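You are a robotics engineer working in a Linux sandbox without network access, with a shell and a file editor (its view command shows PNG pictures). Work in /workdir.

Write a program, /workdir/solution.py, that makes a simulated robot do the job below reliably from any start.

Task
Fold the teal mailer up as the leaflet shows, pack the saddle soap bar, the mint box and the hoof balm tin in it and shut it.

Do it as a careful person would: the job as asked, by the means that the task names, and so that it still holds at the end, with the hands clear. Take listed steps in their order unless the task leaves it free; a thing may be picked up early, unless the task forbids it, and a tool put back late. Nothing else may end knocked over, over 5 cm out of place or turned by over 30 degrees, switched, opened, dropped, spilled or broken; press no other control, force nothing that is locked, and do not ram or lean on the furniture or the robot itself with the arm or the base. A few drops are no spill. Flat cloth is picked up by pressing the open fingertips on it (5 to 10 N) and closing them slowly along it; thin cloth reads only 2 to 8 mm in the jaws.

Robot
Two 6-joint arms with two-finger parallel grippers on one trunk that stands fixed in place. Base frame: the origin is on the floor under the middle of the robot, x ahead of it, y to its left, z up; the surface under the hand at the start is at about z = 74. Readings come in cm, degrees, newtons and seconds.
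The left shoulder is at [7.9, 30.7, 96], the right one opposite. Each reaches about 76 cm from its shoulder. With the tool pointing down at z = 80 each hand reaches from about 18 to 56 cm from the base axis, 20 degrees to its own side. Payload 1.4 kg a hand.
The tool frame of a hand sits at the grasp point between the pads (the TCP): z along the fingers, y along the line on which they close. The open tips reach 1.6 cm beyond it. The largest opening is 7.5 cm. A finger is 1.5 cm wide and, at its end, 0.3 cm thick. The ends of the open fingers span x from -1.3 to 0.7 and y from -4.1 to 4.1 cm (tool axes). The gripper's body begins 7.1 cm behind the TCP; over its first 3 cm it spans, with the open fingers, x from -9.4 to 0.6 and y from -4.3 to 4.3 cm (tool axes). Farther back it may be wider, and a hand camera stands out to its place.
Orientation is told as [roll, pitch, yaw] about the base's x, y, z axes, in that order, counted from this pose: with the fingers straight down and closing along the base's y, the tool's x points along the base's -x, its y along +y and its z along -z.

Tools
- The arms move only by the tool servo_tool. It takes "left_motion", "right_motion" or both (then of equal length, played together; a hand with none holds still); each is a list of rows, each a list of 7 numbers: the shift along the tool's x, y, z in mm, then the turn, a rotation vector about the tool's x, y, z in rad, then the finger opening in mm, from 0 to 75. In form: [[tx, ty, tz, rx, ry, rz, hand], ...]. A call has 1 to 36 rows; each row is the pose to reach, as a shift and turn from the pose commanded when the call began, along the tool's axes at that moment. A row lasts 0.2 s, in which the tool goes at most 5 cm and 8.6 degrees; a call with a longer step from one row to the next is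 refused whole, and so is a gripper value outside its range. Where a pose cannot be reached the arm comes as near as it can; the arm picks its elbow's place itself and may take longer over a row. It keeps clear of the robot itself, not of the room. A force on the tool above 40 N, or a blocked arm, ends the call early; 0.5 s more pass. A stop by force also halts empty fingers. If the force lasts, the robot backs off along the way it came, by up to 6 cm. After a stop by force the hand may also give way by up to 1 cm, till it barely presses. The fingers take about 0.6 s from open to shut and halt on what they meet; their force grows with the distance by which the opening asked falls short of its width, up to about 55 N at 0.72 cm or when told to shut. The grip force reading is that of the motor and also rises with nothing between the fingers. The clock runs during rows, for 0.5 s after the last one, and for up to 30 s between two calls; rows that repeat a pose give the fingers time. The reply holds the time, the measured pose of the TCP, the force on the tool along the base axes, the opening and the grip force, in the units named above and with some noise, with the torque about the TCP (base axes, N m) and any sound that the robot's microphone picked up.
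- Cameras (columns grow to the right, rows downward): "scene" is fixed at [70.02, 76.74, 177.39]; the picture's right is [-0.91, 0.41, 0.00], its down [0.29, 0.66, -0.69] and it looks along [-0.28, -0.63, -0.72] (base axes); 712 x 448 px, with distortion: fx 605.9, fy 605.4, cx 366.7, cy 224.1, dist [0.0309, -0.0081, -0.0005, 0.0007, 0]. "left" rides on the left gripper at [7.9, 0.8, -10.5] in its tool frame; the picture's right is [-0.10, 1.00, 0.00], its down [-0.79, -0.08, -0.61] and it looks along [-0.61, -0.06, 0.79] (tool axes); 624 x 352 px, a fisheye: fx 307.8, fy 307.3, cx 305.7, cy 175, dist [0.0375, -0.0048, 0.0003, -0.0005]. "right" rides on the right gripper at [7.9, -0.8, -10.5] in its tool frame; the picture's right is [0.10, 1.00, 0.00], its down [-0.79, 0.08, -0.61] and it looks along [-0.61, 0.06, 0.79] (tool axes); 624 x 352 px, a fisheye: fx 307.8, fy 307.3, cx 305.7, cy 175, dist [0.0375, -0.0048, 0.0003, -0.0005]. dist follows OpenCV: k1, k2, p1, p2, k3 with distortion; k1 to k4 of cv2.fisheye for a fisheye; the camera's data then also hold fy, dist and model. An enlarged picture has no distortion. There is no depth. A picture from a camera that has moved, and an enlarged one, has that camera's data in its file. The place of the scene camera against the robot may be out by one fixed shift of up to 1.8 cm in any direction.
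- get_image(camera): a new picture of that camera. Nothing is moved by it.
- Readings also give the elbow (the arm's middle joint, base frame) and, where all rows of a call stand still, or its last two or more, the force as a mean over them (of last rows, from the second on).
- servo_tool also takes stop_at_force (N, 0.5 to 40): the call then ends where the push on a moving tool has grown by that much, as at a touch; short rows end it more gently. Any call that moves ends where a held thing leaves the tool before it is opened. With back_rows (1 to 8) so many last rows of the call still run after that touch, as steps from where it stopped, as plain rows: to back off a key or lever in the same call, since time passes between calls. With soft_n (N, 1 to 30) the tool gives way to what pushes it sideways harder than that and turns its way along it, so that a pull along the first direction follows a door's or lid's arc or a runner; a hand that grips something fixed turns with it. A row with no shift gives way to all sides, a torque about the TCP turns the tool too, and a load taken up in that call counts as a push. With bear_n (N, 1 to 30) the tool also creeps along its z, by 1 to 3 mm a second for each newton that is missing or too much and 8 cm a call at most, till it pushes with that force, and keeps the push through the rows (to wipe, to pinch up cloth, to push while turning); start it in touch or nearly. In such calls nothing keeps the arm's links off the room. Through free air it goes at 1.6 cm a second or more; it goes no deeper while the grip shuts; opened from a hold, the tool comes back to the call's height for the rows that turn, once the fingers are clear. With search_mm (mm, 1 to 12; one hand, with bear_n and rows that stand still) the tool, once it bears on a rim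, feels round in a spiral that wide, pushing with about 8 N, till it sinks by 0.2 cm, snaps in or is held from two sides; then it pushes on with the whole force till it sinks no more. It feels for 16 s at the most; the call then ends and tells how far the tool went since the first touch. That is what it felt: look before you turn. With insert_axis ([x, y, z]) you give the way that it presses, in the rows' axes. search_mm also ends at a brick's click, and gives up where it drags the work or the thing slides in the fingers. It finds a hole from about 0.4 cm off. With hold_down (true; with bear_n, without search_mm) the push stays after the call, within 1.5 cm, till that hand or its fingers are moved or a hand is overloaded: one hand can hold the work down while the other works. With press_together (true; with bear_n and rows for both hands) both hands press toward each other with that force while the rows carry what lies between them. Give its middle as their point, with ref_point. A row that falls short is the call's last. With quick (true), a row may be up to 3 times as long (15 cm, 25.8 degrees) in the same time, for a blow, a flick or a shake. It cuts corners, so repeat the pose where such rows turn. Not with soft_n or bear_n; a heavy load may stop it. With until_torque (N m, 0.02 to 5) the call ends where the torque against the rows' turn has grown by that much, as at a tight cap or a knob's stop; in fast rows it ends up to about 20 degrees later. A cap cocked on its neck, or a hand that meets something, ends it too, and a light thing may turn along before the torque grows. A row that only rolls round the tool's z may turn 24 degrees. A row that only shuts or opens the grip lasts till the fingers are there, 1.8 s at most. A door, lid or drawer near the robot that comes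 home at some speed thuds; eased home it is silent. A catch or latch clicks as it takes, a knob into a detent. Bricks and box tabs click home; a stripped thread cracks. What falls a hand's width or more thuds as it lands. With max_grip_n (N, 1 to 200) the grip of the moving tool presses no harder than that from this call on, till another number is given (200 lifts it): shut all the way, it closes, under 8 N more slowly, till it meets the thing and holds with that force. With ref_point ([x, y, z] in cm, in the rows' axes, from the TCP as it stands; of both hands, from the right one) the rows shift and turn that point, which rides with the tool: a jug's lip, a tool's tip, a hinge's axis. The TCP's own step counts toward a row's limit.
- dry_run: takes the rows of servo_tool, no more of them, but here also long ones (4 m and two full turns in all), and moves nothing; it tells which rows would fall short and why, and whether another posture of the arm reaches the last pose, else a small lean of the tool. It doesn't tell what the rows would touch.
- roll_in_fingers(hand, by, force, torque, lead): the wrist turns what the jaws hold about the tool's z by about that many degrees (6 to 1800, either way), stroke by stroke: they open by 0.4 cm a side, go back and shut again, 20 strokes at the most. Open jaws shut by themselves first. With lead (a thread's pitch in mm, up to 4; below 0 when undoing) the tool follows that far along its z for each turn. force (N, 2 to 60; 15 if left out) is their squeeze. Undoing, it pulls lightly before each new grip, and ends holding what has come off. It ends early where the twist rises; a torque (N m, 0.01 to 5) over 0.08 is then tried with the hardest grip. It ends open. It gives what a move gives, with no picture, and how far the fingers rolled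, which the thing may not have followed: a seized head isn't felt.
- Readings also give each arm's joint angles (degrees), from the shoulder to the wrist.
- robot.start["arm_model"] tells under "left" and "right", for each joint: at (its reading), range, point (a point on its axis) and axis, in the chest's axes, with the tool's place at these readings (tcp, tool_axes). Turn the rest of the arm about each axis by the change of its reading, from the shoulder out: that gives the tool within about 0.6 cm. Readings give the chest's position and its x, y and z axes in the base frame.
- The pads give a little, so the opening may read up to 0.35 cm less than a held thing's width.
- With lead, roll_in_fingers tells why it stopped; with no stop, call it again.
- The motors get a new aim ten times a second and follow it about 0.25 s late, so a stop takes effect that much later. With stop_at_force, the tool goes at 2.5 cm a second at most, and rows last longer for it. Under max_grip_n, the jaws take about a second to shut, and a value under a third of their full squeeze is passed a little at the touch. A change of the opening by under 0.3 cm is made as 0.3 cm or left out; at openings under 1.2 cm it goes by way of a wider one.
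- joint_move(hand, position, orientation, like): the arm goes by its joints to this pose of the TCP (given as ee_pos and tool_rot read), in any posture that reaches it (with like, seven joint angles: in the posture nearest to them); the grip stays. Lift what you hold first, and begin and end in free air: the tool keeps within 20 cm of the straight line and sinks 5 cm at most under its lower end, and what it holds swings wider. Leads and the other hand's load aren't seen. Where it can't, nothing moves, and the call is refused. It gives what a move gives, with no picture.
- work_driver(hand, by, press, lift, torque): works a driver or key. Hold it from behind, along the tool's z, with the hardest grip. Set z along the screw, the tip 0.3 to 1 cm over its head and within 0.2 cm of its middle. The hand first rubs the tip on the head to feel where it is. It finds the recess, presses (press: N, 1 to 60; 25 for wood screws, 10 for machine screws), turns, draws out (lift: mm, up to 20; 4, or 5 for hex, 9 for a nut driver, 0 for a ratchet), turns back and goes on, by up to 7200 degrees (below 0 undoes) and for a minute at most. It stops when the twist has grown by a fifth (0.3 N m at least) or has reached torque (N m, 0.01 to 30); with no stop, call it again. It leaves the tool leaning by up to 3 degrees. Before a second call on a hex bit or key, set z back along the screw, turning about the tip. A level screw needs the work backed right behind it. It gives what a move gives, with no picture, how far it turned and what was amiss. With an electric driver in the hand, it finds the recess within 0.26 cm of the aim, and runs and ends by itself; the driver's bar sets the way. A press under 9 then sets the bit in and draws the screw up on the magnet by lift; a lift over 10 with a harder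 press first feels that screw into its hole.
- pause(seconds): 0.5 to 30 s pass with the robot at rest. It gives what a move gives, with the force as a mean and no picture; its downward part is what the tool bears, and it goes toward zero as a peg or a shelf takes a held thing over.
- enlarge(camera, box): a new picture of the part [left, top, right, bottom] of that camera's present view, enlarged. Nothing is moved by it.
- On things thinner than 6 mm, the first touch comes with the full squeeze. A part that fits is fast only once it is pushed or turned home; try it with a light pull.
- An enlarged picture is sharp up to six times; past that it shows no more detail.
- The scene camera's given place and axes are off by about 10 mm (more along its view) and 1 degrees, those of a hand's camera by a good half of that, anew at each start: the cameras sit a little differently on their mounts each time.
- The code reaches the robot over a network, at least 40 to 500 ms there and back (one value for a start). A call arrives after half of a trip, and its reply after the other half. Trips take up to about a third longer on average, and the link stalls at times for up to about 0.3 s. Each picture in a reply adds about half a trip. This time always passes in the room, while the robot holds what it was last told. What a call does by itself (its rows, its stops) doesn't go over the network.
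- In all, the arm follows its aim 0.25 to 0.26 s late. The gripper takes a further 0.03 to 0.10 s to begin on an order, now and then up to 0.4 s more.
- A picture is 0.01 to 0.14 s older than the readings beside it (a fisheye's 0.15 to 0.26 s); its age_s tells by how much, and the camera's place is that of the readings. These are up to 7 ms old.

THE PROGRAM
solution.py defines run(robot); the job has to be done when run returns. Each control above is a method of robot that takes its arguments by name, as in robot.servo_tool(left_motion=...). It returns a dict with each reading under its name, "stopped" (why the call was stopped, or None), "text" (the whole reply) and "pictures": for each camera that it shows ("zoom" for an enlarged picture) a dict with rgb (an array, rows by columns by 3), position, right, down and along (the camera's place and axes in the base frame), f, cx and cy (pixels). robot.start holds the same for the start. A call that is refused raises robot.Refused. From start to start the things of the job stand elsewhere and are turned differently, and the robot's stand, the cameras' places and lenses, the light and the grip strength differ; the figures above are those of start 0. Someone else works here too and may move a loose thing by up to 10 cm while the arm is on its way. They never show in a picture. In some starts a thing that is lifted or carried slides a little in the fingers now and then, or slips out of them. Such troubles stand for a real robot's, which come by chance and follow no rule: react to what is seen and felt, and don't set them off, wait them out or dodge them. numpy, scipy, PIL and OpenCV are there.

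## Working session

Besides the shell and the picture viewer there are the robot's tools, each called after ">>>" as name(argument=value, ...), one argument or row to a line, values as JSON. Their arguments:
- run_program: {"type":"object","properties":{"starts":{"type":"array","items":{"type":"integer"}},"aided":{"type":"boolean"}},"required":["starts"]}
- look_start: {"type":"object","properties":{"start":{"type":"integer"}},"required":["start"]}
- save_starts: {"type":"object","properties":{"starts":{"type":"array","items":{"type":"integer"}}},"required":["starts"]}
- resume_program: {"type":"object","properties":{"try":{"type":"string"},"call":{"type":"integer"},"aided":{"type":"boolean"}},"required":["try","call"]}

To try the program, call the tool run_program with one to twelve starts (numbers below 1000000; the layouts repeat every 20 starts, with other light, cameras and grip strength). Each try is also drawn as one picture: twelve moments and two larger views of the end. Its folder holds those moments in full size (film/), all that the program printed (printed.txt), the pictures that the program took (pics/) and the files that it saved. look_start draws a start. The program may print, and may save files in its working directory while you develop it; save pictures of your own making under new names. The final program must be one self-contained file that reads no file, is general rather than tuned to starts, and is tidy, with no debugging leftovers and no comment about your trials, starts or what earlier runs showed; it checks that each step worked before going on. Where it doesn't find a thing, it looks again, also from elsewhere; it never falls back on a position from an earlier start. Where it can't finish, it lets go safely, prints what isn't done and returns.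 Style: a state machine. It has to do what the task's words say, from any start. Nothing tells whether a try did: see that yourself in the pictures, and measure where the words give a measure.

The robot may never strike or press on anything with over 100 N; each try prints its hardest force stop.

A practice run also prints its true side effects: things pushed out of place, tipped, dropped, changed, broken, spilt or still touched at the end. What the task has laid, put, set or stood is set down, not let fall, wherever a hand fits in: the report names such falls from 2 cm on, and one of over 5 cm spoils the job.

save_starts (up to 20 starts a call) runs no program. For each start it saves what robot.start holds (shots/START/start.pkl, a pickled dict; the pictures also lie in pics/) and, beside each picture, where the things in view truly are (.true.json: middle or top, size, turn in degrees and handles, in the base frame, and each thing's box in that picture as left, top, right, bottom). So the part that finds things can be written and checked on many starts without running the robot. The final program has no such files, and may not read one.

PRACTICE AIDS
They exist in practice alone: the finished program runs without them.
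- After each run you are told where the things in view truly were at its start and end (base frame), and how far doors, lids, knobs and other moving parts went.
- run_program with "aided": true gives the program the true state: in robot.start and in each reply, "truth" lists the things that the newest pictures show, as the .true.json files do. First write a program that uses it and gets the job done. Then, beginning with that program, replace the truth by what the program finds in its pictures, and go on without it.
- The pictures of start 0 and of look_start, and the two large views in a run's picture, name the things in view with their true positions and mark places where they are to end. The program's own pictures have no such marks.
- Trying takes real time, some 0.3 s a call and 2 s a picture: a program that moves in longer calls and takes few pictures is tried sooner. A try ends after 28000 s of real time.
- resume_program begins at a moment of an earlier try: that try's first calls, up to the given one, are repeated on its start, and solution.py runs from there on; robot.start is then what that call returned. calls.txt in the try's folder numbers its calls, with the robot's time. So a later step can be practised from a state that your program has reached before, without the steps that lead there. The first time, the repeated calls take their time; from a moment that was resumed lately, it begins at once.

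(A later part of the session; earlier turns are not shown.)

```bash
cd /workdir; cat src/e_items.py; ls runs/110_start22 runs/110_start22/film; sed -n '325,356p' runs/110_start22/calls.txt | cut -c1-220
```

```text
# ---------------------------------------------------------------- finding a way

GRIP_FORCE = 10
GRIP_HEIGHT = 0.6       # of the fingertips above what the thing lies on
CARRY_HEIGHT = 2.8
LEANS = (12, 20, 28, 35)
NO_LOAD = np.zeros((0, 4))
FINGER = [(-0.2, 1.2, 0.4), (-0.5, -0.4, 0.7), (-0.2, -2.4, 0.9), (-2, -2.4, 0.9), (-0.4, -4.6, 1), (-4.6, -4.6, 1), (-7.4, -6, 1)]
Grasp = namedtuple('Grasp', 'hand heading lean gap')


def over(centre, grasp, height, gap, back=0.0):
    """The pose at a thing that lies along the heading, with the tips leaning that way; back is along the fingers."""
    R = rot(EZ, grasp.heading - 90) @ tool(0, (0, grasp.lean))
    return Pose(vec(*centre[:2], TABLE + GRIP_HEIGHT + height) - back * R[:, 2], R, gap)


def bearing(hand, point):
    """The direction from the arm's foot to the point."""
    x, y, _ = (point - arm_base(SIDE[hand])).T
    return np.degrees(np.arctan2(y, x))


def hand_for(point):
    return 'left' if point[1] > 0 else 'right'


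def footprint(item, centre, heading):
    """Points all over a thing that lies there."""
    grid = np.array([(x * item.length, y * item.width, 0) for x in np.linspace(-0.5, 0.5, 5) for y in (-0.5, 0, 0.5)])
    return centre[..., None, :] + grid @ rot(EZ, -heading)


def card_samples(step=1.2):
    """Points all over the card: panel number and place on the flat blank."""
    ticks = np.arange(-TUCK_END, TUCK_END, step)
    grid = np.array([(x, y, CARD / 2) for x in ticks for y in ticks])
    grid = grid[panel_at(grid) >= 0]
    return np.r_[panel_at(grid), RIM_PANEL[::4]], np.vstack([grid, RIM_POINT[::4]])


CARD_PANEL, CARD_POINT = card_samples()


def hand_balls(gap):
    return np.vstack([HULL, [(x, y * (gap / 2 + 0.7 * radius), z, radius) for x, z, radius in FINGER for y in (-1, 1)],
                      [(x, y, -8.6, 1.5) for x in (-7.9, -4.4, -0.9) for y in (-2.8, 2.8)], (3.2, 0, -12, 0.8)])


def line(first, last):
    return [between(first, last, part) for part in steps(0, 1, 2.5 / max(np.linalg.norm(last.tip - first.tip), 2.5))[1:]]


class Surroundings:
    """What a hand has to keep clear of: the mailer, loose things and whatever stands behind the free table top."""

    def __init__(self, arms, mailer, spots, ground):
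        self.arms, self.ground = arms, ground
        self.tree = KDTree(np.vstack([mailer.place(CARD_PANEL, CARD_POINT)] + [
            footprint(item, spot.centre + item.height * EZ, spot.heading) for item, spot in spots.items()]))

    def distance(self, points):
        distance, index = self.tree.query(points)
        return distance - 0.6 * (index < len(CARD_POINT))

    def clearance(self, poses, load=NO_LOAD):
        """How far the hand and its load (balls in the tool's frame) keep clear in each pose."""
        balls = np.array([np.vstack([hand_balls(pose.gap), load]) for pose in poses])
        centres = np.array([pose.tip + (own[:, :3] - TIP) @ pose.R.T for pose, own in zip(poses, balls)])
        height = centres[..., 2] - TABLE
        gaps = [self.distance(centres), on_map(self.ground.room, centres) + 1 + 0.3 * height,
                np.where(balls[..., 2] < -5, height - 0.5, np.inf)]
        return (np.min(gaps, 0) - balls[..., 3]).min(1)

    def ease(self, hand, poses):
        return min(self.arms[hand].ease(*poses), 4 * (self.clearance(poses).min() - 0.6), 12)

    def route(self, hand, goal, lowest=0.0, load=NO_LOAD):
        """A clear path to goal: the direct one, or else one by way of higher up and farther out."""
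        arm = self.arms[hand]

        def path(height, out_first, out_last):
            first, last = (pose._replace(tip=vec(*pose.tip[:2], max(pose.tip[2], TABLE + height)) - out * arm.side * EY)
                           for pose, out in ((arm.pose, out_first), (goal, out_last)))
            return [first, *arm.sweep(last, first), goal]

        def cost(detour):
            corners = path(*detour)
            poses = [pose for leg in zip([arm.pose] + corners, corners) for pose in line(*leg)]
            lack = np.maximum(2 - self.clearance(poses, load), 0)
            return (lack ** 2).sum() + 5 * max(-arm.ease(*corners[:-1]), 0) + np.dot(detour, (0.5 if len(load) else 0.15, 0.15, 0.15))

        if cost((lowest, 0, 0)) - 0.5 * lowest < 1:
            return path(lowest, 0, 0)
        return path(*min(((lowest + rise, *outs) for rise in (0, 6, 12, 20)
                          for outs in ((0, 0), (8, 0), (0, 8), (8, 8), (16, 0), (16, 16))), key=cost))

    def grasp(self, item, spot, leans):
        """The handiest way to grip the thing where it lies, or None."""
        hand = hand_for(spot.centre)
        outward = bearing(hand, spot.centre)
        headings = outward + np.arange(-90, 91, 30) if item.length == item.width else spot.heading + vec(0, 180)

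        def merit(grasp):
            ease = self.ease(hand, [over(spot.centre, grasp, rise, grasp.gap, back)
                                    for rise, back in ((0, 0), (0, 8), (4, 0), (5, 8))])
            return ease + 3 * grasp.gap - grasp.lean / 10 - abs(wrap(grasp.heading - outward)) / 30 if ease > 0 else -np.inf

        best = max((Grasp(hand, heading, lean, gap) for heading in headings for lean in leans
                    for gap in (7.5, item.width + 1.6)), key=merit)
        return best if np.isfinite(merit(best)) else None

    def slide(self, item, spot, leans):
        """A clear way along which to slide the thing, if may be to where it can be gripped."""
        def cost(way):
            covered = footprint(item, spot.centre + np.outer(np.linspace(0.25, 1, 4), way), spot.heading)
            lack = (np.maximum(2 - self.distance(covered + item.height / 2 * EZ).min(1), 0).sum()
                    + 3 * max(2 - on_map(self.ground.table, covered[-1]).min(), 0))
            goal = spot.centre + way
            reach = np.linalg.norm((goal - arm_base(SIDE[hand_for(goal)]))[:2])
            return 10 * lack + abs(reach - 42) + 15 * (lack > 1 or not self.grasp(item, spot._replace(centre=goal), leans))

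        return min((length * swing(EX, EY, angle)[0] for length in (6, 12) for angle in range(0, 360, 24)), key=cost)


# ---------------------------------------------------------------- carrying

class Carrier:
    """Takes the loose things up, carries them and sets them down."""

    def __init__(self, rig):
        self.rig = rig

    def travel(self, hand, path):
        self.rig.move({hand: path}, speed=3.5, turn=7, rest=4)

    def hover(self, grasp, spot, around):
        self.travel(grasp.hand, around.route(grasp.hand, over(spot.centre, grasp, 0, grasp.gap, 8), 11))

    def reach_round(self, grasp, spot):
        self.rig.move({grasp.hand: [over(spot.centre, grasp, 0, grasp.gap, back) for back in (2.5, 1.5, 0.9, 0.4, 0)]},
                      speed=1.4, rest=3)

    def back_off(self, hand):
        pose = self.rig.hands[hand].pose
        self.rig.move({hand: [pose._replace(tip=pose.tip + 3 * EZ - 4 * pose.R[:, 2])]}, rest=3)

    def take(self, item, grasp, spot):
        """Grips the thing and lifts it a little."""
        self.rig.move({grasp.hand: [over(spot.centre, grasp, 0, min(item.width + 2.2, grasp.gap))]}, speed=1.4)
        self.rig.move({grasp.hand: [over(spot.centre, grasp, 0, 0)]}, speed=4, rest=3, max_grip_n=GRIP_FORCE)
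        self.rig.laden = grasp.hand
        self.check_hold(item, grasp.hand)
        self.rig.move({grasp.hand: [over(spot.centre, grasp, CARRY_HEIGHT, 0)]}, speed=1.2)
        self.check_hold(item, grasp.hand)

    def check_hold(self, item, hand):
        if not -0.7 < self.rig.at(hand).gap - item.width < 0.5:
            raise Setback(f'the {item.name} is not in the fingers')

    def carry(self, item, grasp, centre, around):
        """Brings the held thing low over centre."""
        goal = over(centre, grasp, CARRY_HEIGHT, 0)
        load = (footprint(item, goal.tip, grasp.heading) - goal.tip) @ goal.R + TIP
        self.travel(grasp.hand, around.route(grasp.hand, goal, load=np.c_[load, np.full(len(load), 0.5)]))
        self.check_hold(item, grasp.hand)

    def set_down(self, item, grasp, centre, floor=0.0, slide=NO_PUSH):
        """Lowers the thing at centre, slides it on by so much, and lets go."""
        def pose(gap, rise=0.0, back=0.0, slid=1):
            return over(centre + slid * slide, grasp, floor + rise, gap, back)

        self.check_hold(item, grasp.hand)
        self.rig.move({grasp.hand: [pose(0, 2.5, slid=0), pose(0, 0.7, slid=0), pose(0, 0.4), pose(0),
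                                    pose(0)._replace(push=-1.5 * EZ)]}, speed=1, rest=2)
        self.rig.laden = None
        self.rig.move({grasp.hand: [pose(item.width + 0.9)]}, speed=4, rest=3)
        self.rig.move({grasp.hand: [pose(item.width + 0.9, 2.5), pose(item.width + 0.9, 2.5, 6)]}, speed=1.5, rest=4)

    def put_aside(self, hand):
        """Lowers what the hand may still hold till it lies on something, and lets go."""
        pose = self.rig.hands[hand].pose
        self.rig.laden = None
        if self.rig.at(hand).gap > 1:
            self.rig.move({hand: [pose._replace(tip=vec(*pose.tip[:2], TABLE + GRIP_HEIGHT))]}, speed=1, rest=2)

    def fetch(self, item, spot, way, around):
        """Slides a thing along that way under a fingertip; gives the hand that did it."""
        hand, top = hand_for(spot.centre), spot.centre + item.height * EZ

        def poses(R, start=top):
            return [Pose(start + 2 * EZ - 5 * R[:, 2], R), Pose(start + 2 * EZ, R), Pose(start, R, 0, -6 * EZ),
                    *(Pose(start + part * way, R, 0, 3 * unit(way) - 6 * EZ) for part in (0.05, 0.5, 1)),
                    Pose(start + way, R), Pose(start + way + 3 * EZ - 5 * R[:, 2], R)]

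        R = max((rot(EZ, bearing(hand, top) - 90) @ tool(yaw, (0, lean))
                 for lean in (15, 30, 0, 45, -15, 60) for yaw in (0, 60, -60, 90, -90)), key=lambda R: around.ease(hand, poses(R)))
        self.travel(hand, around.route(hand, poses(R)[0], 11))
        self.rig.move({hand: poses(R)[1:3]}, speed=0.6, rest=2)
        self.rig.move({hand: poses(R, vec(*top[:2], self.rig.at(hand).tip[2]))[3:]}, speed=0.8, rest=3)
        return hand
runs/110_start22:
calls.txt
ck_016.pkl
ck_030.pkl
ck_040.pkl
ck_083.pkl
ck_112.pkl
ck_122.pkl
ck_139.pkl
ck_152.pkl
ck_172.pkl
ck_192.pkl
ck_220.pkl
ck_247.pkl
ck_257.pkl
ck_276.pkl
ck_295.pkl
ck_316.pkl
ck_319.pkl
ck_352.pkl
ck_358.pkl
ck_361.pkl
ck_367.pkl
ck_370.pkl
ck_376.pkl
ck_379.pkl
ck_385.pkl
ck_388.pkl
ck_395.pkl
ck_398.pkl
ck_402.pkl
ck_405.pkl
ck_415.pkl
ck_492.pkl
ck_538.pkl
ck_577.pkl
film
film.png
log.txt
pics
printed.txt
rec_015_cal.pkl
rec_016_findh.pkl
rec_016_findm.pkl
rec_016_finds.pkl
rec_019_findh.pkl
rec_021_findh.pkl
rec_029_findh.pkl
rec_040_look.pkl
rec_079_cal.pkl
rec_083_look.pkl
rec_112_look.pkl
rec_122_look.pkl
rec_139_look.pkl
rec_152_look.pkl
rec_172_look.pkl
rec_192_look.pkl
rec_220_look.pkl
rec_247_look.pkl
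rec_257_look.pkl
rec_260_finds.pkl
rec_262_finds.pkl
rec_273_finds.pkl
rec_276_look.pkl
rec_279_findm.pkl
rec_281_findm.pkl
rec_292_findm.pkl
rec_295_look.pkl
rec_303_findh.pkl
rec_305_findh.pkl
rec_308_findh.pkl
rec_310_findh.pkl
rec_319_look.pkl
rec_322_findh.pkl
rec_325_look.pkl
rec_334_findh.pkl
rec_336_findh.pkl
rec_338_findh.pkl
rec_349_findh.pkl
rec_352_look.pkl
rec_361_look.pkl
rec_370_look.pkl
rec_379_look.pkl
rec_388_look.pkl
rec_398_look.pkl
rec_405_look.pkl
rec_415_look.pkl
rec_492_look.pkl
rec_538_look.pkl
rec_577_look.pkl
solution.py

runs/110_start22/film:
00_0s.png
01_43s.png
02_83s.png
03_123s.png
04_173s.png
05_253s.png
06_402s.png
07_564s.png
08_741s.png
09_869s.png
10_1020s.png
11_1186s.png
325 797.2 s get_image
326 802.3 s servo_tool
327 806.0 s servo_tool
328 807.9 s servo_tool
329 810.3 s servo_tool
330 812.5 s servo_tool
331 815.1 s servo_tool
332 818.7 s servo_tool
333 818.8 s get_image
334 818.9 s get_image
335 822.6 s servo_tool
336 822.7 s get_image
337 825.6 s servo_tool
338 825.7 s get_image
339 827.1 s servo_tool
340 829.8 s servo_tool
341 831.0 s servo_tool
342 836.1 s servo_tool
343 839.3 s servo_tool
344 842.5 s servo_tool
345 843.9 s servo_tool
346 846.5 s servo_tool
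347 848.9 s servo_tool
348 854.0 s servo_tool
349 854.1 s get_image
350 859.5 s servo_tool
351 859.5 s get_image
352 859.6 s get_image
353 866.1 s servo_tool
354 869.5 s servo_tool
355 871.1 s servo_tool
356 871.9 s joint_move
```

```bash
cd /workdir; cat src/c_rig.py; sed -n '/^319/,/^358/p' runs/110_start22/log.txt | cut -c1-240
```

```text
# ---------------------------------------------------------------- motion

Pose = namedtuple('Pose', 'tip R gap push at', defaults=(0.0, np.zeros(3), TIP))
Pose.__doc__ = """Place of the point between the fingertips, attitude, opening, and the push on the work
with the point of the tool where it acts."""

ROW_SHIFT, ROW_TURN, ROWS_IN_CALL = 4.8, 8.2, 36


def between(a, b, part):
    R = rotvec(part * logrot(b.R @ a.R.T)) @ a.R
    return Pose(a.tip + part * (b.tip - a.tip), R, *(x + part * (y - x) for x, y in zip(a[2:], b[2:])))


def turn_between(a, b):
    return np.linalg.norm(logrot(a @ b.T))


def read_pose(reply, hand, gap):
    R = Rotation.from_euler('xyz', reply[hand + '_tool_rot'], degrees=True).as_matrix() @ DOWN
    return Pose(vec(*reply[hand + '_ee_pos']), R, gap)


class Hand(Arm):
    """Turns wanted poses and pushes into aims for the soft, sticky joints."""

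    def __init__(self, hand, start):
        super().__init__(hand, start)
        self.name = hand
        self.take_over(start, min(start[hand + '_finger_gap'], 7.5))

    def take_over(self, reply, gap):
        """Goes on from where the arm is read to be, as at the start and after a stop."""
        self.aim, self.lead = read_pose(reply, self.name, gap), np.zeros(6)
        self.recalibrated(reply)

    def recalibrated(self, reply):
        self.pose = self.measured(reply)._replace(gap=self.aim.gap)
        self.q = self.joints(self.pose)[0]

    def measured(self, reply):
        q = read_joints(reply, self.name)
        chain = forward(self.side, q + self.deviation(q, self.lead))
        return Pose(chain.tcp + chain.R @ TIP, chain.R, reply[self.name + '_finger_gap'])

    def joints(self, pose):
        return inverse(self.side, pose.tip - pose.R @ TIP, pose.R)

    def ease(self, *poses):
        """How easily all these poses are taken up; below 0, one is out of reach or too near the trunk."""
        solutions = [(*self.joints(pose), pose.gap) for pose in poses]
        return min(min(margin - 4, 5 * (trunk_clearance(self.side, q, gap) - 0.7)) for q, margin, gap in solutions)

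    def sweep(self, pose, start=None):
        """A path to the pose that turns each joint evenly, and so stays within its range."""
        start = start or self.pose
        chains = forward(self.side, np.linspace(self.joints(start)[0], self.joints(pose)[0], 9)[1:-1])
        gaps = np.linspace(start.gap, pose.gap, 9)[1:-1]
        return [Pose(tcp + R @ TIP, R, gap) for tcp, R, gap in zip(chains.tcp, chains.R, gaps)] + [pose]

    def aim_at(self, pose):
        """The pose of the TCP to ask for, so that the tool takes up this pose and pushes as it tells."""
        q = self.joints(pose)[0]
        self.lead = np.clip(self.lead + 6 * (q - self.q), -DEAD_BAND, DEAD_BAND)
        self.q, self.pose = q, pose
        chain = forward(self.side, q)
        give = joint_torques(chain, chain.tcp + chain.R @ pose.at, pose.push) / STIFFNESS
        q = np.clip(q - self.deviation(q, self.lead) + self.lead - DROOP + give, JOINT_LOW, JOINT_HIGH)
        tcp, R = forward(self.side, q)[:2]
        return Pose(tcp + max(0.3 - trunk_clearance(self.side, q, pose.gap), 0) * EX, R, pose.gap)

    def row(self, aim):
        shift, turn = self.aim.R.T @ (aim.tip - self.aim.tip), logrot(self.aim.R.T @ aim.R)
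        return [*map(float, np.r_[10 * shift, np.radians(turn), np.clip(10 * aim.gap, 0, 75)])]


class Rig:
    """Both arms and their cameras."""

    def __init__(self, robot):
        self.robot, self.reply = robot, robot.start
        self.hands = {hand: Hand(hand, robot.start) for hand in HANDS}
        self.clicks, self.laden, self.adrift = 0, None, False

    def move(self, paths, speed=2.5, turn=5.0, rest=0, **options):
        """Takes each hand through its poses, in straight lines and in step with the other hand.
        speed and turn are per row of 0.2 s; rest rows at the end let the arm catch up."""
        legs = max(map(len, paths.values()))
        paths = {hand: [self.hands[hand].pose, *path] + path[-1:] * (legs - len(path)) for hand, path in paths.items()}
        steps = {hand: [] for hand in paths}
        for leg in range(legs):
            ends = {hand: path[leg:leg + 2] for hand, path in paths.items()}
            count = int(np.ceil(max(max(np.linalg.norm(b.tip - a.tip) / speed, turn_between(a.R, b.R) / turn,
                                        np.linalg.norm(b.push - a.push) / 2.5, abs(b.gap - a.gap) / speed / 2, 0.5)
                                    for a, b in ends.values())))
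            for hand, (a, b) in ends.items():
                steps[hand] += [between(a, b, (i + 1) / count) for i in range(count)]
        self.play({hand: poses + poses[-1:] * rest for hand, poses in steps.items()}, **options)

    def play(self, steps, **options):
        if any(self.hands[hand].joints(pose)[1] < -1 for hand, poses in steps.items() for pose in poses):
            raise Setback('a pose is out of reach')
        aims = [{hand: self.hands[hand].aim_at(pose) for hand, pose in zip(steps, poses)}
                for poses in zip(*steps.values())]
        while aims:
            aims = self.send(aims, options)

    def send(self, aims, options):
        """Sends as many of the aims as fit into one call and gives those that are still to go."""
        before = {hand: arm.aim for hand, arm in self.hands.items()}
        rows, last = [], before
        for aim in aims:
            count = 1 + int(max(max(np.linalg.norm(pose.tip - last[hand].tip) / ROW_SHIFT,
                                    turn_between(pose.R, last[hand].R) / ROW_TURN) for hand, pose in aim.items()))
            rows += [{hand: between(last[hand], pose, (i + 1) / count) for hand, pose in aim.items()}
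                     for i in range(count)]
            last = aim
        sent = rows[:ROWS_IN_CALL]
        self.note(self.robot.servo_tool(**options, **{hand + '_motion': [self.hands[hand].row(row[hand]) for row in sent]
                                                      for hand in sent[0]}))
        for hand, aim in sent[-1].items():
            self.hands[hand].aim = aim
        trouble = self.reply['stopped'] or ('short by' in self.reply['text'] and 'an arm fell short')
        if not trouble:
            return rows[ROWS_IN_CALL:]
        self.adrift = not self.reply['stopped']
        row = re.search(r'row (\d+)', trouble)
        if row and 'left the tool' in trouble and not self.laden:
            for hand, arm in self.hands.items():
                arm.aim = read_pose(self.reply, hand, arm.aim.gap)
            return [{**before, **aim} for aim in rows[min(int(row[1]), len(sent)) - 1:]]
        for arm in self.hands.values():
            arm.take_over(self.reply, arm.aim.gap)
        raise Setback(trouble)

    def note(self, reply):
        self.reply = reply
        self.clicks += 'click' in reply['text'].lower()

    def regain(self):
        """After a row fell short the commanded pose is unknown; a move by joints sets it anew."""
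        for hand, arm in self.hands.items():
            orientation = Rotation.from_matrix(arm.aim.R @ DOWN).as_euler('xyz', degrees=True)
            self.note(self.robot.joint_move(hand=hand, position=arm.aim.tip.tolist(), orientation=orientation.tolist(),
                                            like=self.reply[hand + '_joint angles']))
        self.adrift = False

    def wait(self, seconds=0.5):
        self.note(self.robot.pause(seconds=seconds))

    def at(self, hand):
        return self.hands[hand].measured(self.reply)

    def view(self, hand, picture=None):
        picture = picture or self.robot.get_image(camera=hand)['pictures'][hand]
        arm = self.hands[hand]
        R = picture_axes(picture) @ arm.seat[1].T
        q = inverse(arm.side, picture['position'] - R @ arm.seat[0], R)[0]
        return View(hand, picture, q, arm.lead, arm.camera(q + arm.deviation(q, arm.lead)))
319 t782 pack hoof balm tin
  find balm None
  saw a0.75 M(38.8,-0.4,-91) front=89 back=90 lid=-49 lfe=90 lbe=90 lo=90 lt=90 li=90 rfe=90 rbe=90 rw=7 ro=90 rt=90 ri=90 | [0.15 0.03 0.02] lt+9 li-8 rt+9 ri-8
  find balm [ 53.55 -24.8 ] 0 f0.71 err [ 0.45 -0.2 ]
  find balm [ 53.5 -24.6] 0 f0.79 err [0.4 0. ]
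  find balm [ 53.3 -24.5] 0 f0.73 err [0.2 0.1]
  find balm [ 4.8  -0.06] 0 f0.79 err [0.65 0.1 ]
  saw a0.82 M(29.0,18.1,-126) front=91 back=88 lid=-47 tuck=-3 lfe=90 lbe=90 lo=90 lt=90 li=90 rfe=90 rbe=90 rw=5 ro=90 rt=90 ri=90 | [ 0.    0.22 -0.23] lt+8 li-7 rt+8 ri-7
352 t860 shift
   ! 355 None ["right hand out of reach, approached as far as the arm can: row 5 (row 5: the arm would meet the robot's body; short by 0.4 cm and 0.0 degrees)"]
shift - an arm fell short
358 t875 look
```

```bash
cd /workdir; ls runs/110_start22/pics | sed -n '1,400p' | grep png | tail -120 | tr '\n' ' '; cat dev/montage.py | head -30; cat dev/w.py
```

```text
383_left.png 384_right.png 386_right.png 389_right.png 400_right.png 402_left.png 403_right.png 412_left.png 413_right.png 421_left.png 422_right.png 430_left.png 431_right.png 440_left.png 441_right.png 450_left.png 451_right.png 458_left.png 459_right.png 468_left.png 469_right.png 483_zoom.png 484_left.png 485_right.png 487_zoom.png 488_left.png 489_right.png 491_zoom.png 492_left.png 493_right.png 495_zoom.png 496_left.png 497_right.png 500_zoom.png 501_left.png 502_right.png 506_zoom.png 507_left.png 508_right.png 510_zoom.png 511_left.png 512_right.png 514_zoom.png 515_left.png 516_right.png 518_zoom.png 519_left.png 520_right.png 522_zoom.png 523_left.png 524_right.png 526_zoom.png 527_left.png 528_right.png 530_zoom.png 531_left.png 532_right.png 534_zoom.png 535_left.png 536_right.png 540_zoom.png 541_left.png 542_right.png 547_left.png 548_right.png 555_zoom.png 556_left.png 557_right.png 559_zoom.png 560_left.png 561_right.png 563_zoom.png 564_left.png 565_right.png 567_zoom.png 568_left.png 569_right.png 571_zoom.png 572_left.png 573_right.png 575_zoom.png 576_left.png 577_right.png 579_zoom.png 580_left.png 581_right.png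 583_zoom.png 584_left.png 585_right.png 589_zoom.png 590_left.png 591_right.png 594_left.png 595_right.png 599_zoom.png 600_left.png 601_right.png 603_zoom.png 604_left.png 605_right.png 607_zoom.png 608_left.png 609_right.png 612_zoom.png 613_left.png 614_right.png 616_zoom.png 617_left.png 618_right.png 620_zoom.png 621_left.png 622_right.png 624_zoom.png 625_left.png 626_right.png 629_zoom.png 630_left.png 631_right.png 633_left.png 634_right.png import sys, cv2, numpy as np
def montage(files, out, cols=2, scale=1.0, labels=None):
    ims=[cv2.imread(f) if isinstance(f,str) else f for f in files]
    h=max(i.shape[0] for i in ims); w=max(i.shape[1] for i in ims)
    rows=(len(ims)+cols-1)//cols
    M=np.zeros((rows*h,cols*w,3),np.uint8)
    for k,i in enumerate(ims):
        r,c=divmod(k,cols)
        M[r*h:r*h+i.shape[0],c*w:c*w+i.shape[1]]=i
        lab=labels[k] if labels else (files[k][-30:] if isinstance(files[k],str) else str(k))
        cv2.putText(M,lab,(c*w+4,r*h+16),0,0.5,(0,0,0),3); cv2.putText(M,lab,(c*w+4,r*h+16),0,0.5,(255,255,255),1)
    if scale!=1: M=cv2.resize(M,None,fx=scale,fy=scale,interpolation=cv2.INTER_AREA if scale<1 else cv2.INTER_CUBIC)
    cv2.imwrite(out,M)
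if __name__=='__main__':
    montage(sys.argv[4:],sys.argv[1],int(sys.argv[2]),float(sys.argv[3]))
import io
ZOOM=(); WATCH=('lid','tuck','left wing','right wing'); STOP=None; SNAP=False; TRACE=(); FIRST=None; COUNT=None; QUIET=()
def dumps(obj):
    class P(pickle.Pickler):
        def persistent_id(s,o):
            if isinstance(o,Spy): return 'robot'
            if isinstance(o,type) and globals().get(o.__name__) is o: return o.__name__
    f=io.BytesIO(); P(f).dump(obj); return f.getvalue()
def loads(b,robot=None):
    class U(pickle.Unpickler):
        def persistent_load(s,n): return robot if n=='robot' else globals()[n]
    return U(io.BytesIO(b)).load()
def pack_view(v): return dict(hand=v.hand,picture=dict(rgb=cv2.imencode('.png',v.rgb)[1],f=v.focal[0],fy=v.focal[1],cx=v.centre[0],cy=v.centre[1],dist=v.lens[:-1][::-1]),q=v.q,lead=v.lead,pose=(v.eye,v.axes))
def brief(m,seen=None): return f"M({m['x']:.1f},{m['y']:.1f},{m['yaw']:.0f}) "+' '.join(f"{abbr(k)}{'=' if seen is None or k in seen else '~'}{m[k]:.0f}" for k in NAMES[1:] if abs(m[k])>2.5)
class Dev(Job):
    off={k:0 for k in PLACE}; state=()
    @property
    def spy(s): return s.rig.robot
    def record(s,kind,views,**more):
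        pickle.dump(dict(kind=kind,state=s.state,n=s.spy.n,views=[pack_view(v) for v in views],truth=s.spy.truth,seen=s.seen(views),off=s.off,mailer=s.mailer and s.mailer.values,**more),open(f'rec_{s.spy.n:03d}_{kind}.pkl','wb'))
    def seen(s,views): return {n for v in views for n in getattr(v,'names',())}
    def aided(s): return 'teal mailer' in s.spy.truth
    def fit_arms(s,blank,views):
        s.record('cal',views,blank=blank.values,arms={h:(a.errors,a.seat) for h,a in s.rig.hands.items()}); m=super().fit_arms(blank,views)
        if s.aided(): t=s.spy.mailer(); s.off={k:m[k]-t[k] for k in PLACE}
        print('  cal',len(s.sessions[-1][1]),'of',len(views),brief(m),'off',np.array(list(s.off.values()))); return m
    def survey(s):
        super().survey(); print('  places',brief(s.plan.first),brief(s.plan.work),s.lead)
    lost=False
    def measure(s,views,expected):
        s.record('look',views); m,s.agreement=super().measure(views,expected); err=''
        if s.aided():
            t=s.spy.mailer(); seen={SHORT.get(n[12:]) for n in s.seen(views)}
            err=f"| {np.array([m[k]-t[k]-s.off[k] for k in PLACE])} "+' '.join(f'{abbr(k)}{m[k]-t[k]:+.0f}' for k in NAMES[1:] if k in seen and abs(m[k]-t[k])>5)
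        print(f'  saw a{s.agreement:.2f}',brief(m),err); return m,s.agreement
    def find(s,item,views,boxed=False):
        s.record('find'+item.name[0],views,item=item.name,level=TABLE+CARD*boxed); t=s.spy.truth.get(item.name) if item.name in s.seen(views) else None
        spot=super().find(item,views,boxed)
        print('  find',item.name.split()[-2],spot and f'{(s.mailer.local(spot.centre) if boxed else spot.centre)[:2]} {spot.heading:.0f} f{spot.fit:.2f}',*(('err',spot.centre[:2]-t['centre'][:2]) if t and spot else ())); return spot
    def attempt(s,state):
        if STOP and state[0] in STOP: print('stop before',state); raise SystemExit
        s.done=getattr(s,'done',0)+1
        if COUNT and s.done>COUNT: raise SystemExit
        s.state=state; print(f'{s.spy.n} t{s.spy.time:.0f}',*state); super().attempt(state)
        s.keep()
    def keep(s):
        for _,views in s.sessions:
            for v in views: [v.__dict__.pop(k,0) for k in list(v.__dict__) if getattr(v.__dict__[k],'size',0)>1000]
        s.rig.reply={k:v for k,v in s.rig.reply.items() if k not in('pictures','truth')}
        open(f'ck_{s.spy.n:03d}.pkl','wb').write(pickle.dumps(dict(n=s.spy.n,time=s.spy.time,job=dumps(s),truth=s.spy.truth,scene={k:v for k,v in s.spy.scene.items() if k!='rgb'})))
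_view=Rig.view
def view(rig,hand,picture=None):
    v=_view(rig,hand,picture); v.names=list(getattr(rig.robot,'new',())); return v
Rig.view=view
_move=Rig.move
def move(rig,paths,**o):
    f=sys._getframe(1); names=[]
    while f: names.append((f.f_code.co_name,f.f_lineno)); f=f.f_back
    names=[n for n in names if n[0] not in('go','move')]; hit=[n for n in names if n[0] in TRACE]
    try: _move(rig,paths,**o)
    finally:
        if hit:
            m=JOB.mailer; n=rig.robot.n
            for h in HANDS:
                p,w=rig.at(h),rig.hands[h].pose; k=vec(SIDE[h],1,1)
                if h in paths or np.abs(p.tip-w.tip).max()>.6: print(f"    {n} {names[0][0]} {h[0]}{'' if h in paths else '(idle)'} tip={(m.local(p.tip)*k).round(1)} e={((p.tip-w.tip)@m.R*k).round(1)} dR={(logrot(p.R@w.R.T)@m.R).round(0)} g={p.gap:.2f}")
            if SNAP and hit[0][0] not in QUIET:
                new={}
                if SNAP is True or 'z' in SNAP: zoom(rig.robot,m,*ZOOM); new.update(rig.robot.new)
                for h in HANDS:
                    if SNAP is not True and h[0] in SNAP: rig.robot.get_image(camera=h); new.update(rig.robot.new)
                t=new.get('teal mailer'); print('       ',t and f"M({t['centre'][0]},{t['centre'][1]},{t['centre'][2]},{t['yaw']:.0f})",' '.join(f"{abbr(SHORT[n[12:]])}={t['now']:.0f}" for n,t in new.items() if SHORT.get(n[12:]) in WATCH))
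Rig.move=move
def zoom(spy,m,at=(0,3,5),half=17):
    c=spy.scene; d=m.world(at)-c['position']; z=d@c['along']; u=c['cx']+c['f']*(d@c['right'])/z; v=c['cy']+c['f']*(d@c['down'])/z; r=half*c['f']/z
    spy.enlarge(camera='scene',box=[int(b) for b in (max(0,u-r*1.5),max(0,v-r),min(712,u+r*1.5),min(448,v+r))])
def begin(robot):
    if not CHECKPOINTS: return Dev(Spy(robot))
    D=[pickle.loads(zlib.decompress(base64.b64decode(c))) for c in CHECKPOINTS]; J=[(d,loads(d['job'],Spy(robot,d['n']))) for d in D]
    d,job=min(J,key=lambda j:abs(j[1].rig.reply['time']-robot.start['time'])); spy=job.rig.robot; spy.scene=d['scene']
    if spy.truth or 'truth' in robot.start: spy.truth=d['truth']
    job.spots={next((i for i in ITEMS if i.name==k),k):v for k,v in job.spots.items()}; job.done=0; job.tries.clear(); return job
@logged
def run(robot):
    global JOB
    JOB=job=begin(robot)
    try:
        if FIRST: FIRST(job)
        job.run(); print(f'end {job.spy.n} t{job.spy.time:.0f}')
    except SystemExit: pass
```

```bash
cd /workdir; ls runs/110_start22/pics | grep png | tr '\n' ' ' | cut -c1-3000 | tr ' ' '\n' | awk -F_ '$1>=360 && $1<=415' | tr '\n' ' '; cd runs/110_start22/pics; python3 ../../../dev/montage.py /tmp/a.png 2 1 400_right.png 402_left.png 403_right.png ../film/09_869s.png ../film/08_741s.png ../film/10_1020s.png
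```

```text
368_left.png 369_right.png 372_right.png 374_left.png 375_right.png 383_left.png 384_right.png 386_right.png 389_right.png 400_right.png 402_left.png 403_right.png 412_left.png 413_right.png 
```

View /tmp/a.png

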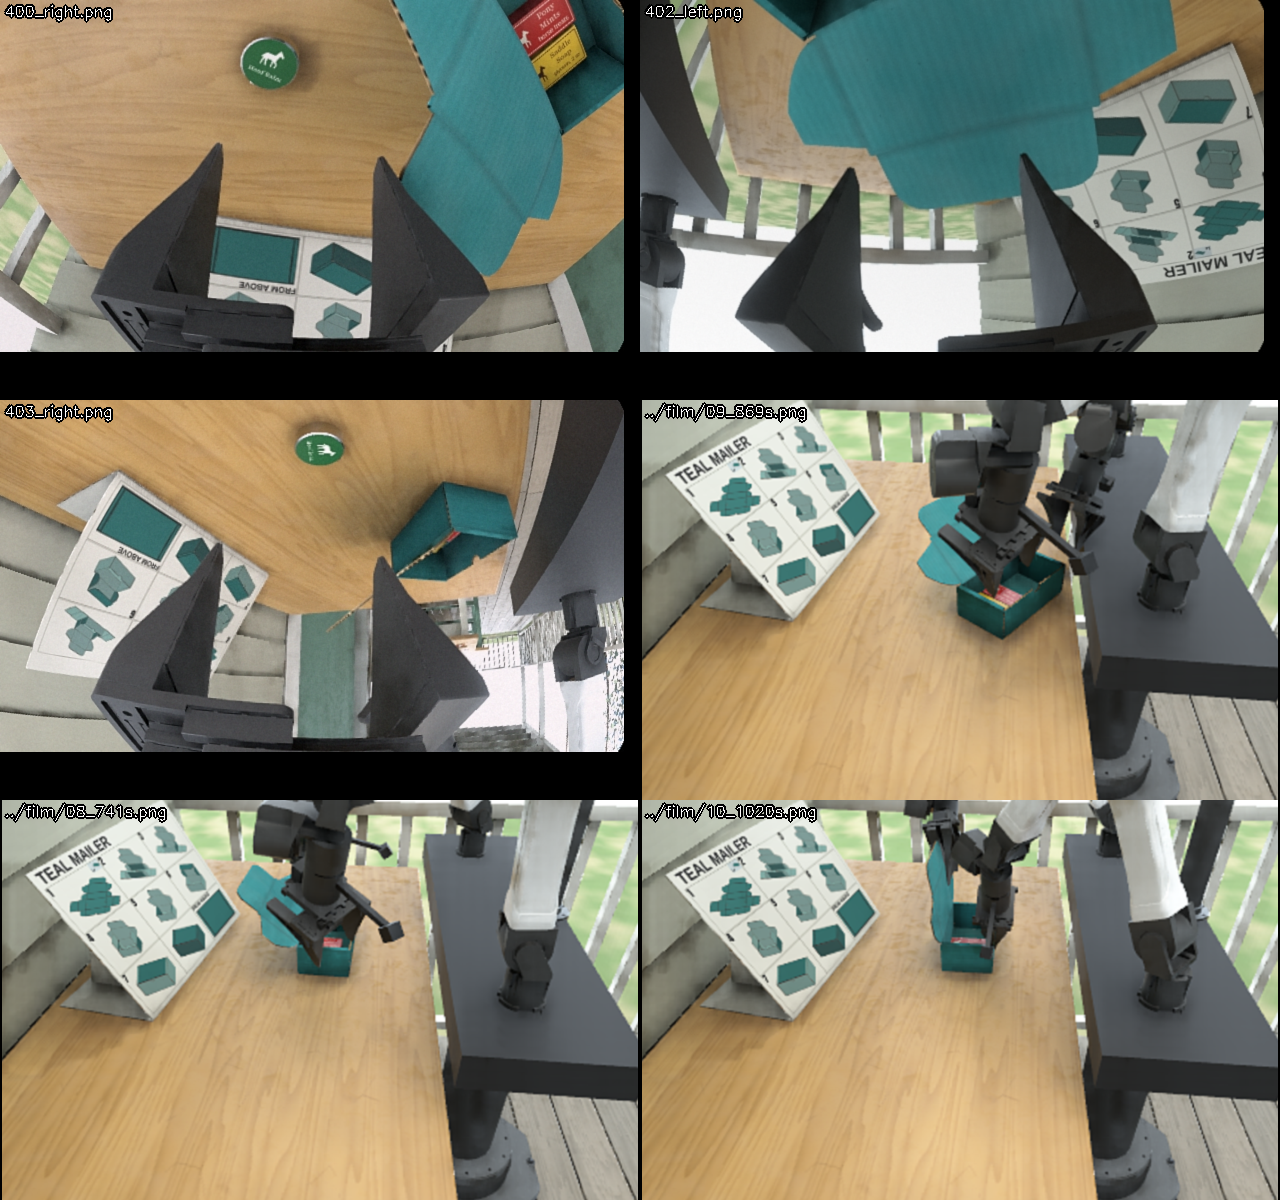

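```bash
cd /workdir/runs/110_start22/pics; python3 ../../../dev/montage.py /tmp/a.png 2 1 372_right.png 374_left.png 375_right.png 383_left.png 384_right.png 386_right.png 389_right.png; sed -n '316,335p' ../calls.txt; grep -n "get_image" ../calls.txt | sed -n '1,3p'
```

```text
316 778.3 s servo_tool
317 781.9 s servo_tool
318 781.9 s get_image
319 782.0 s get_image
320 787.6 s servo_tool
321 791.6 s servo_tool
322 791.7 s get_image
323 797.1 s servo_tool
324 797.1 s get_image
325 797.2 s get_image
326 802.3 s servo_tool
327 806.0 s servo_tool
328 807.9 s servo_tool
329 810.3 s servo_tool
330 812.5 s servo_tool
331 815.1 s servo_tool
332 818.7 s servo_tool
333 818.8 s get_image
334 818.9 s get_image
335 822.6 s servo_tool
2:2 3.2 s get_image
3:3 3.4 s get_image
5:5 8.3 s get_image
```

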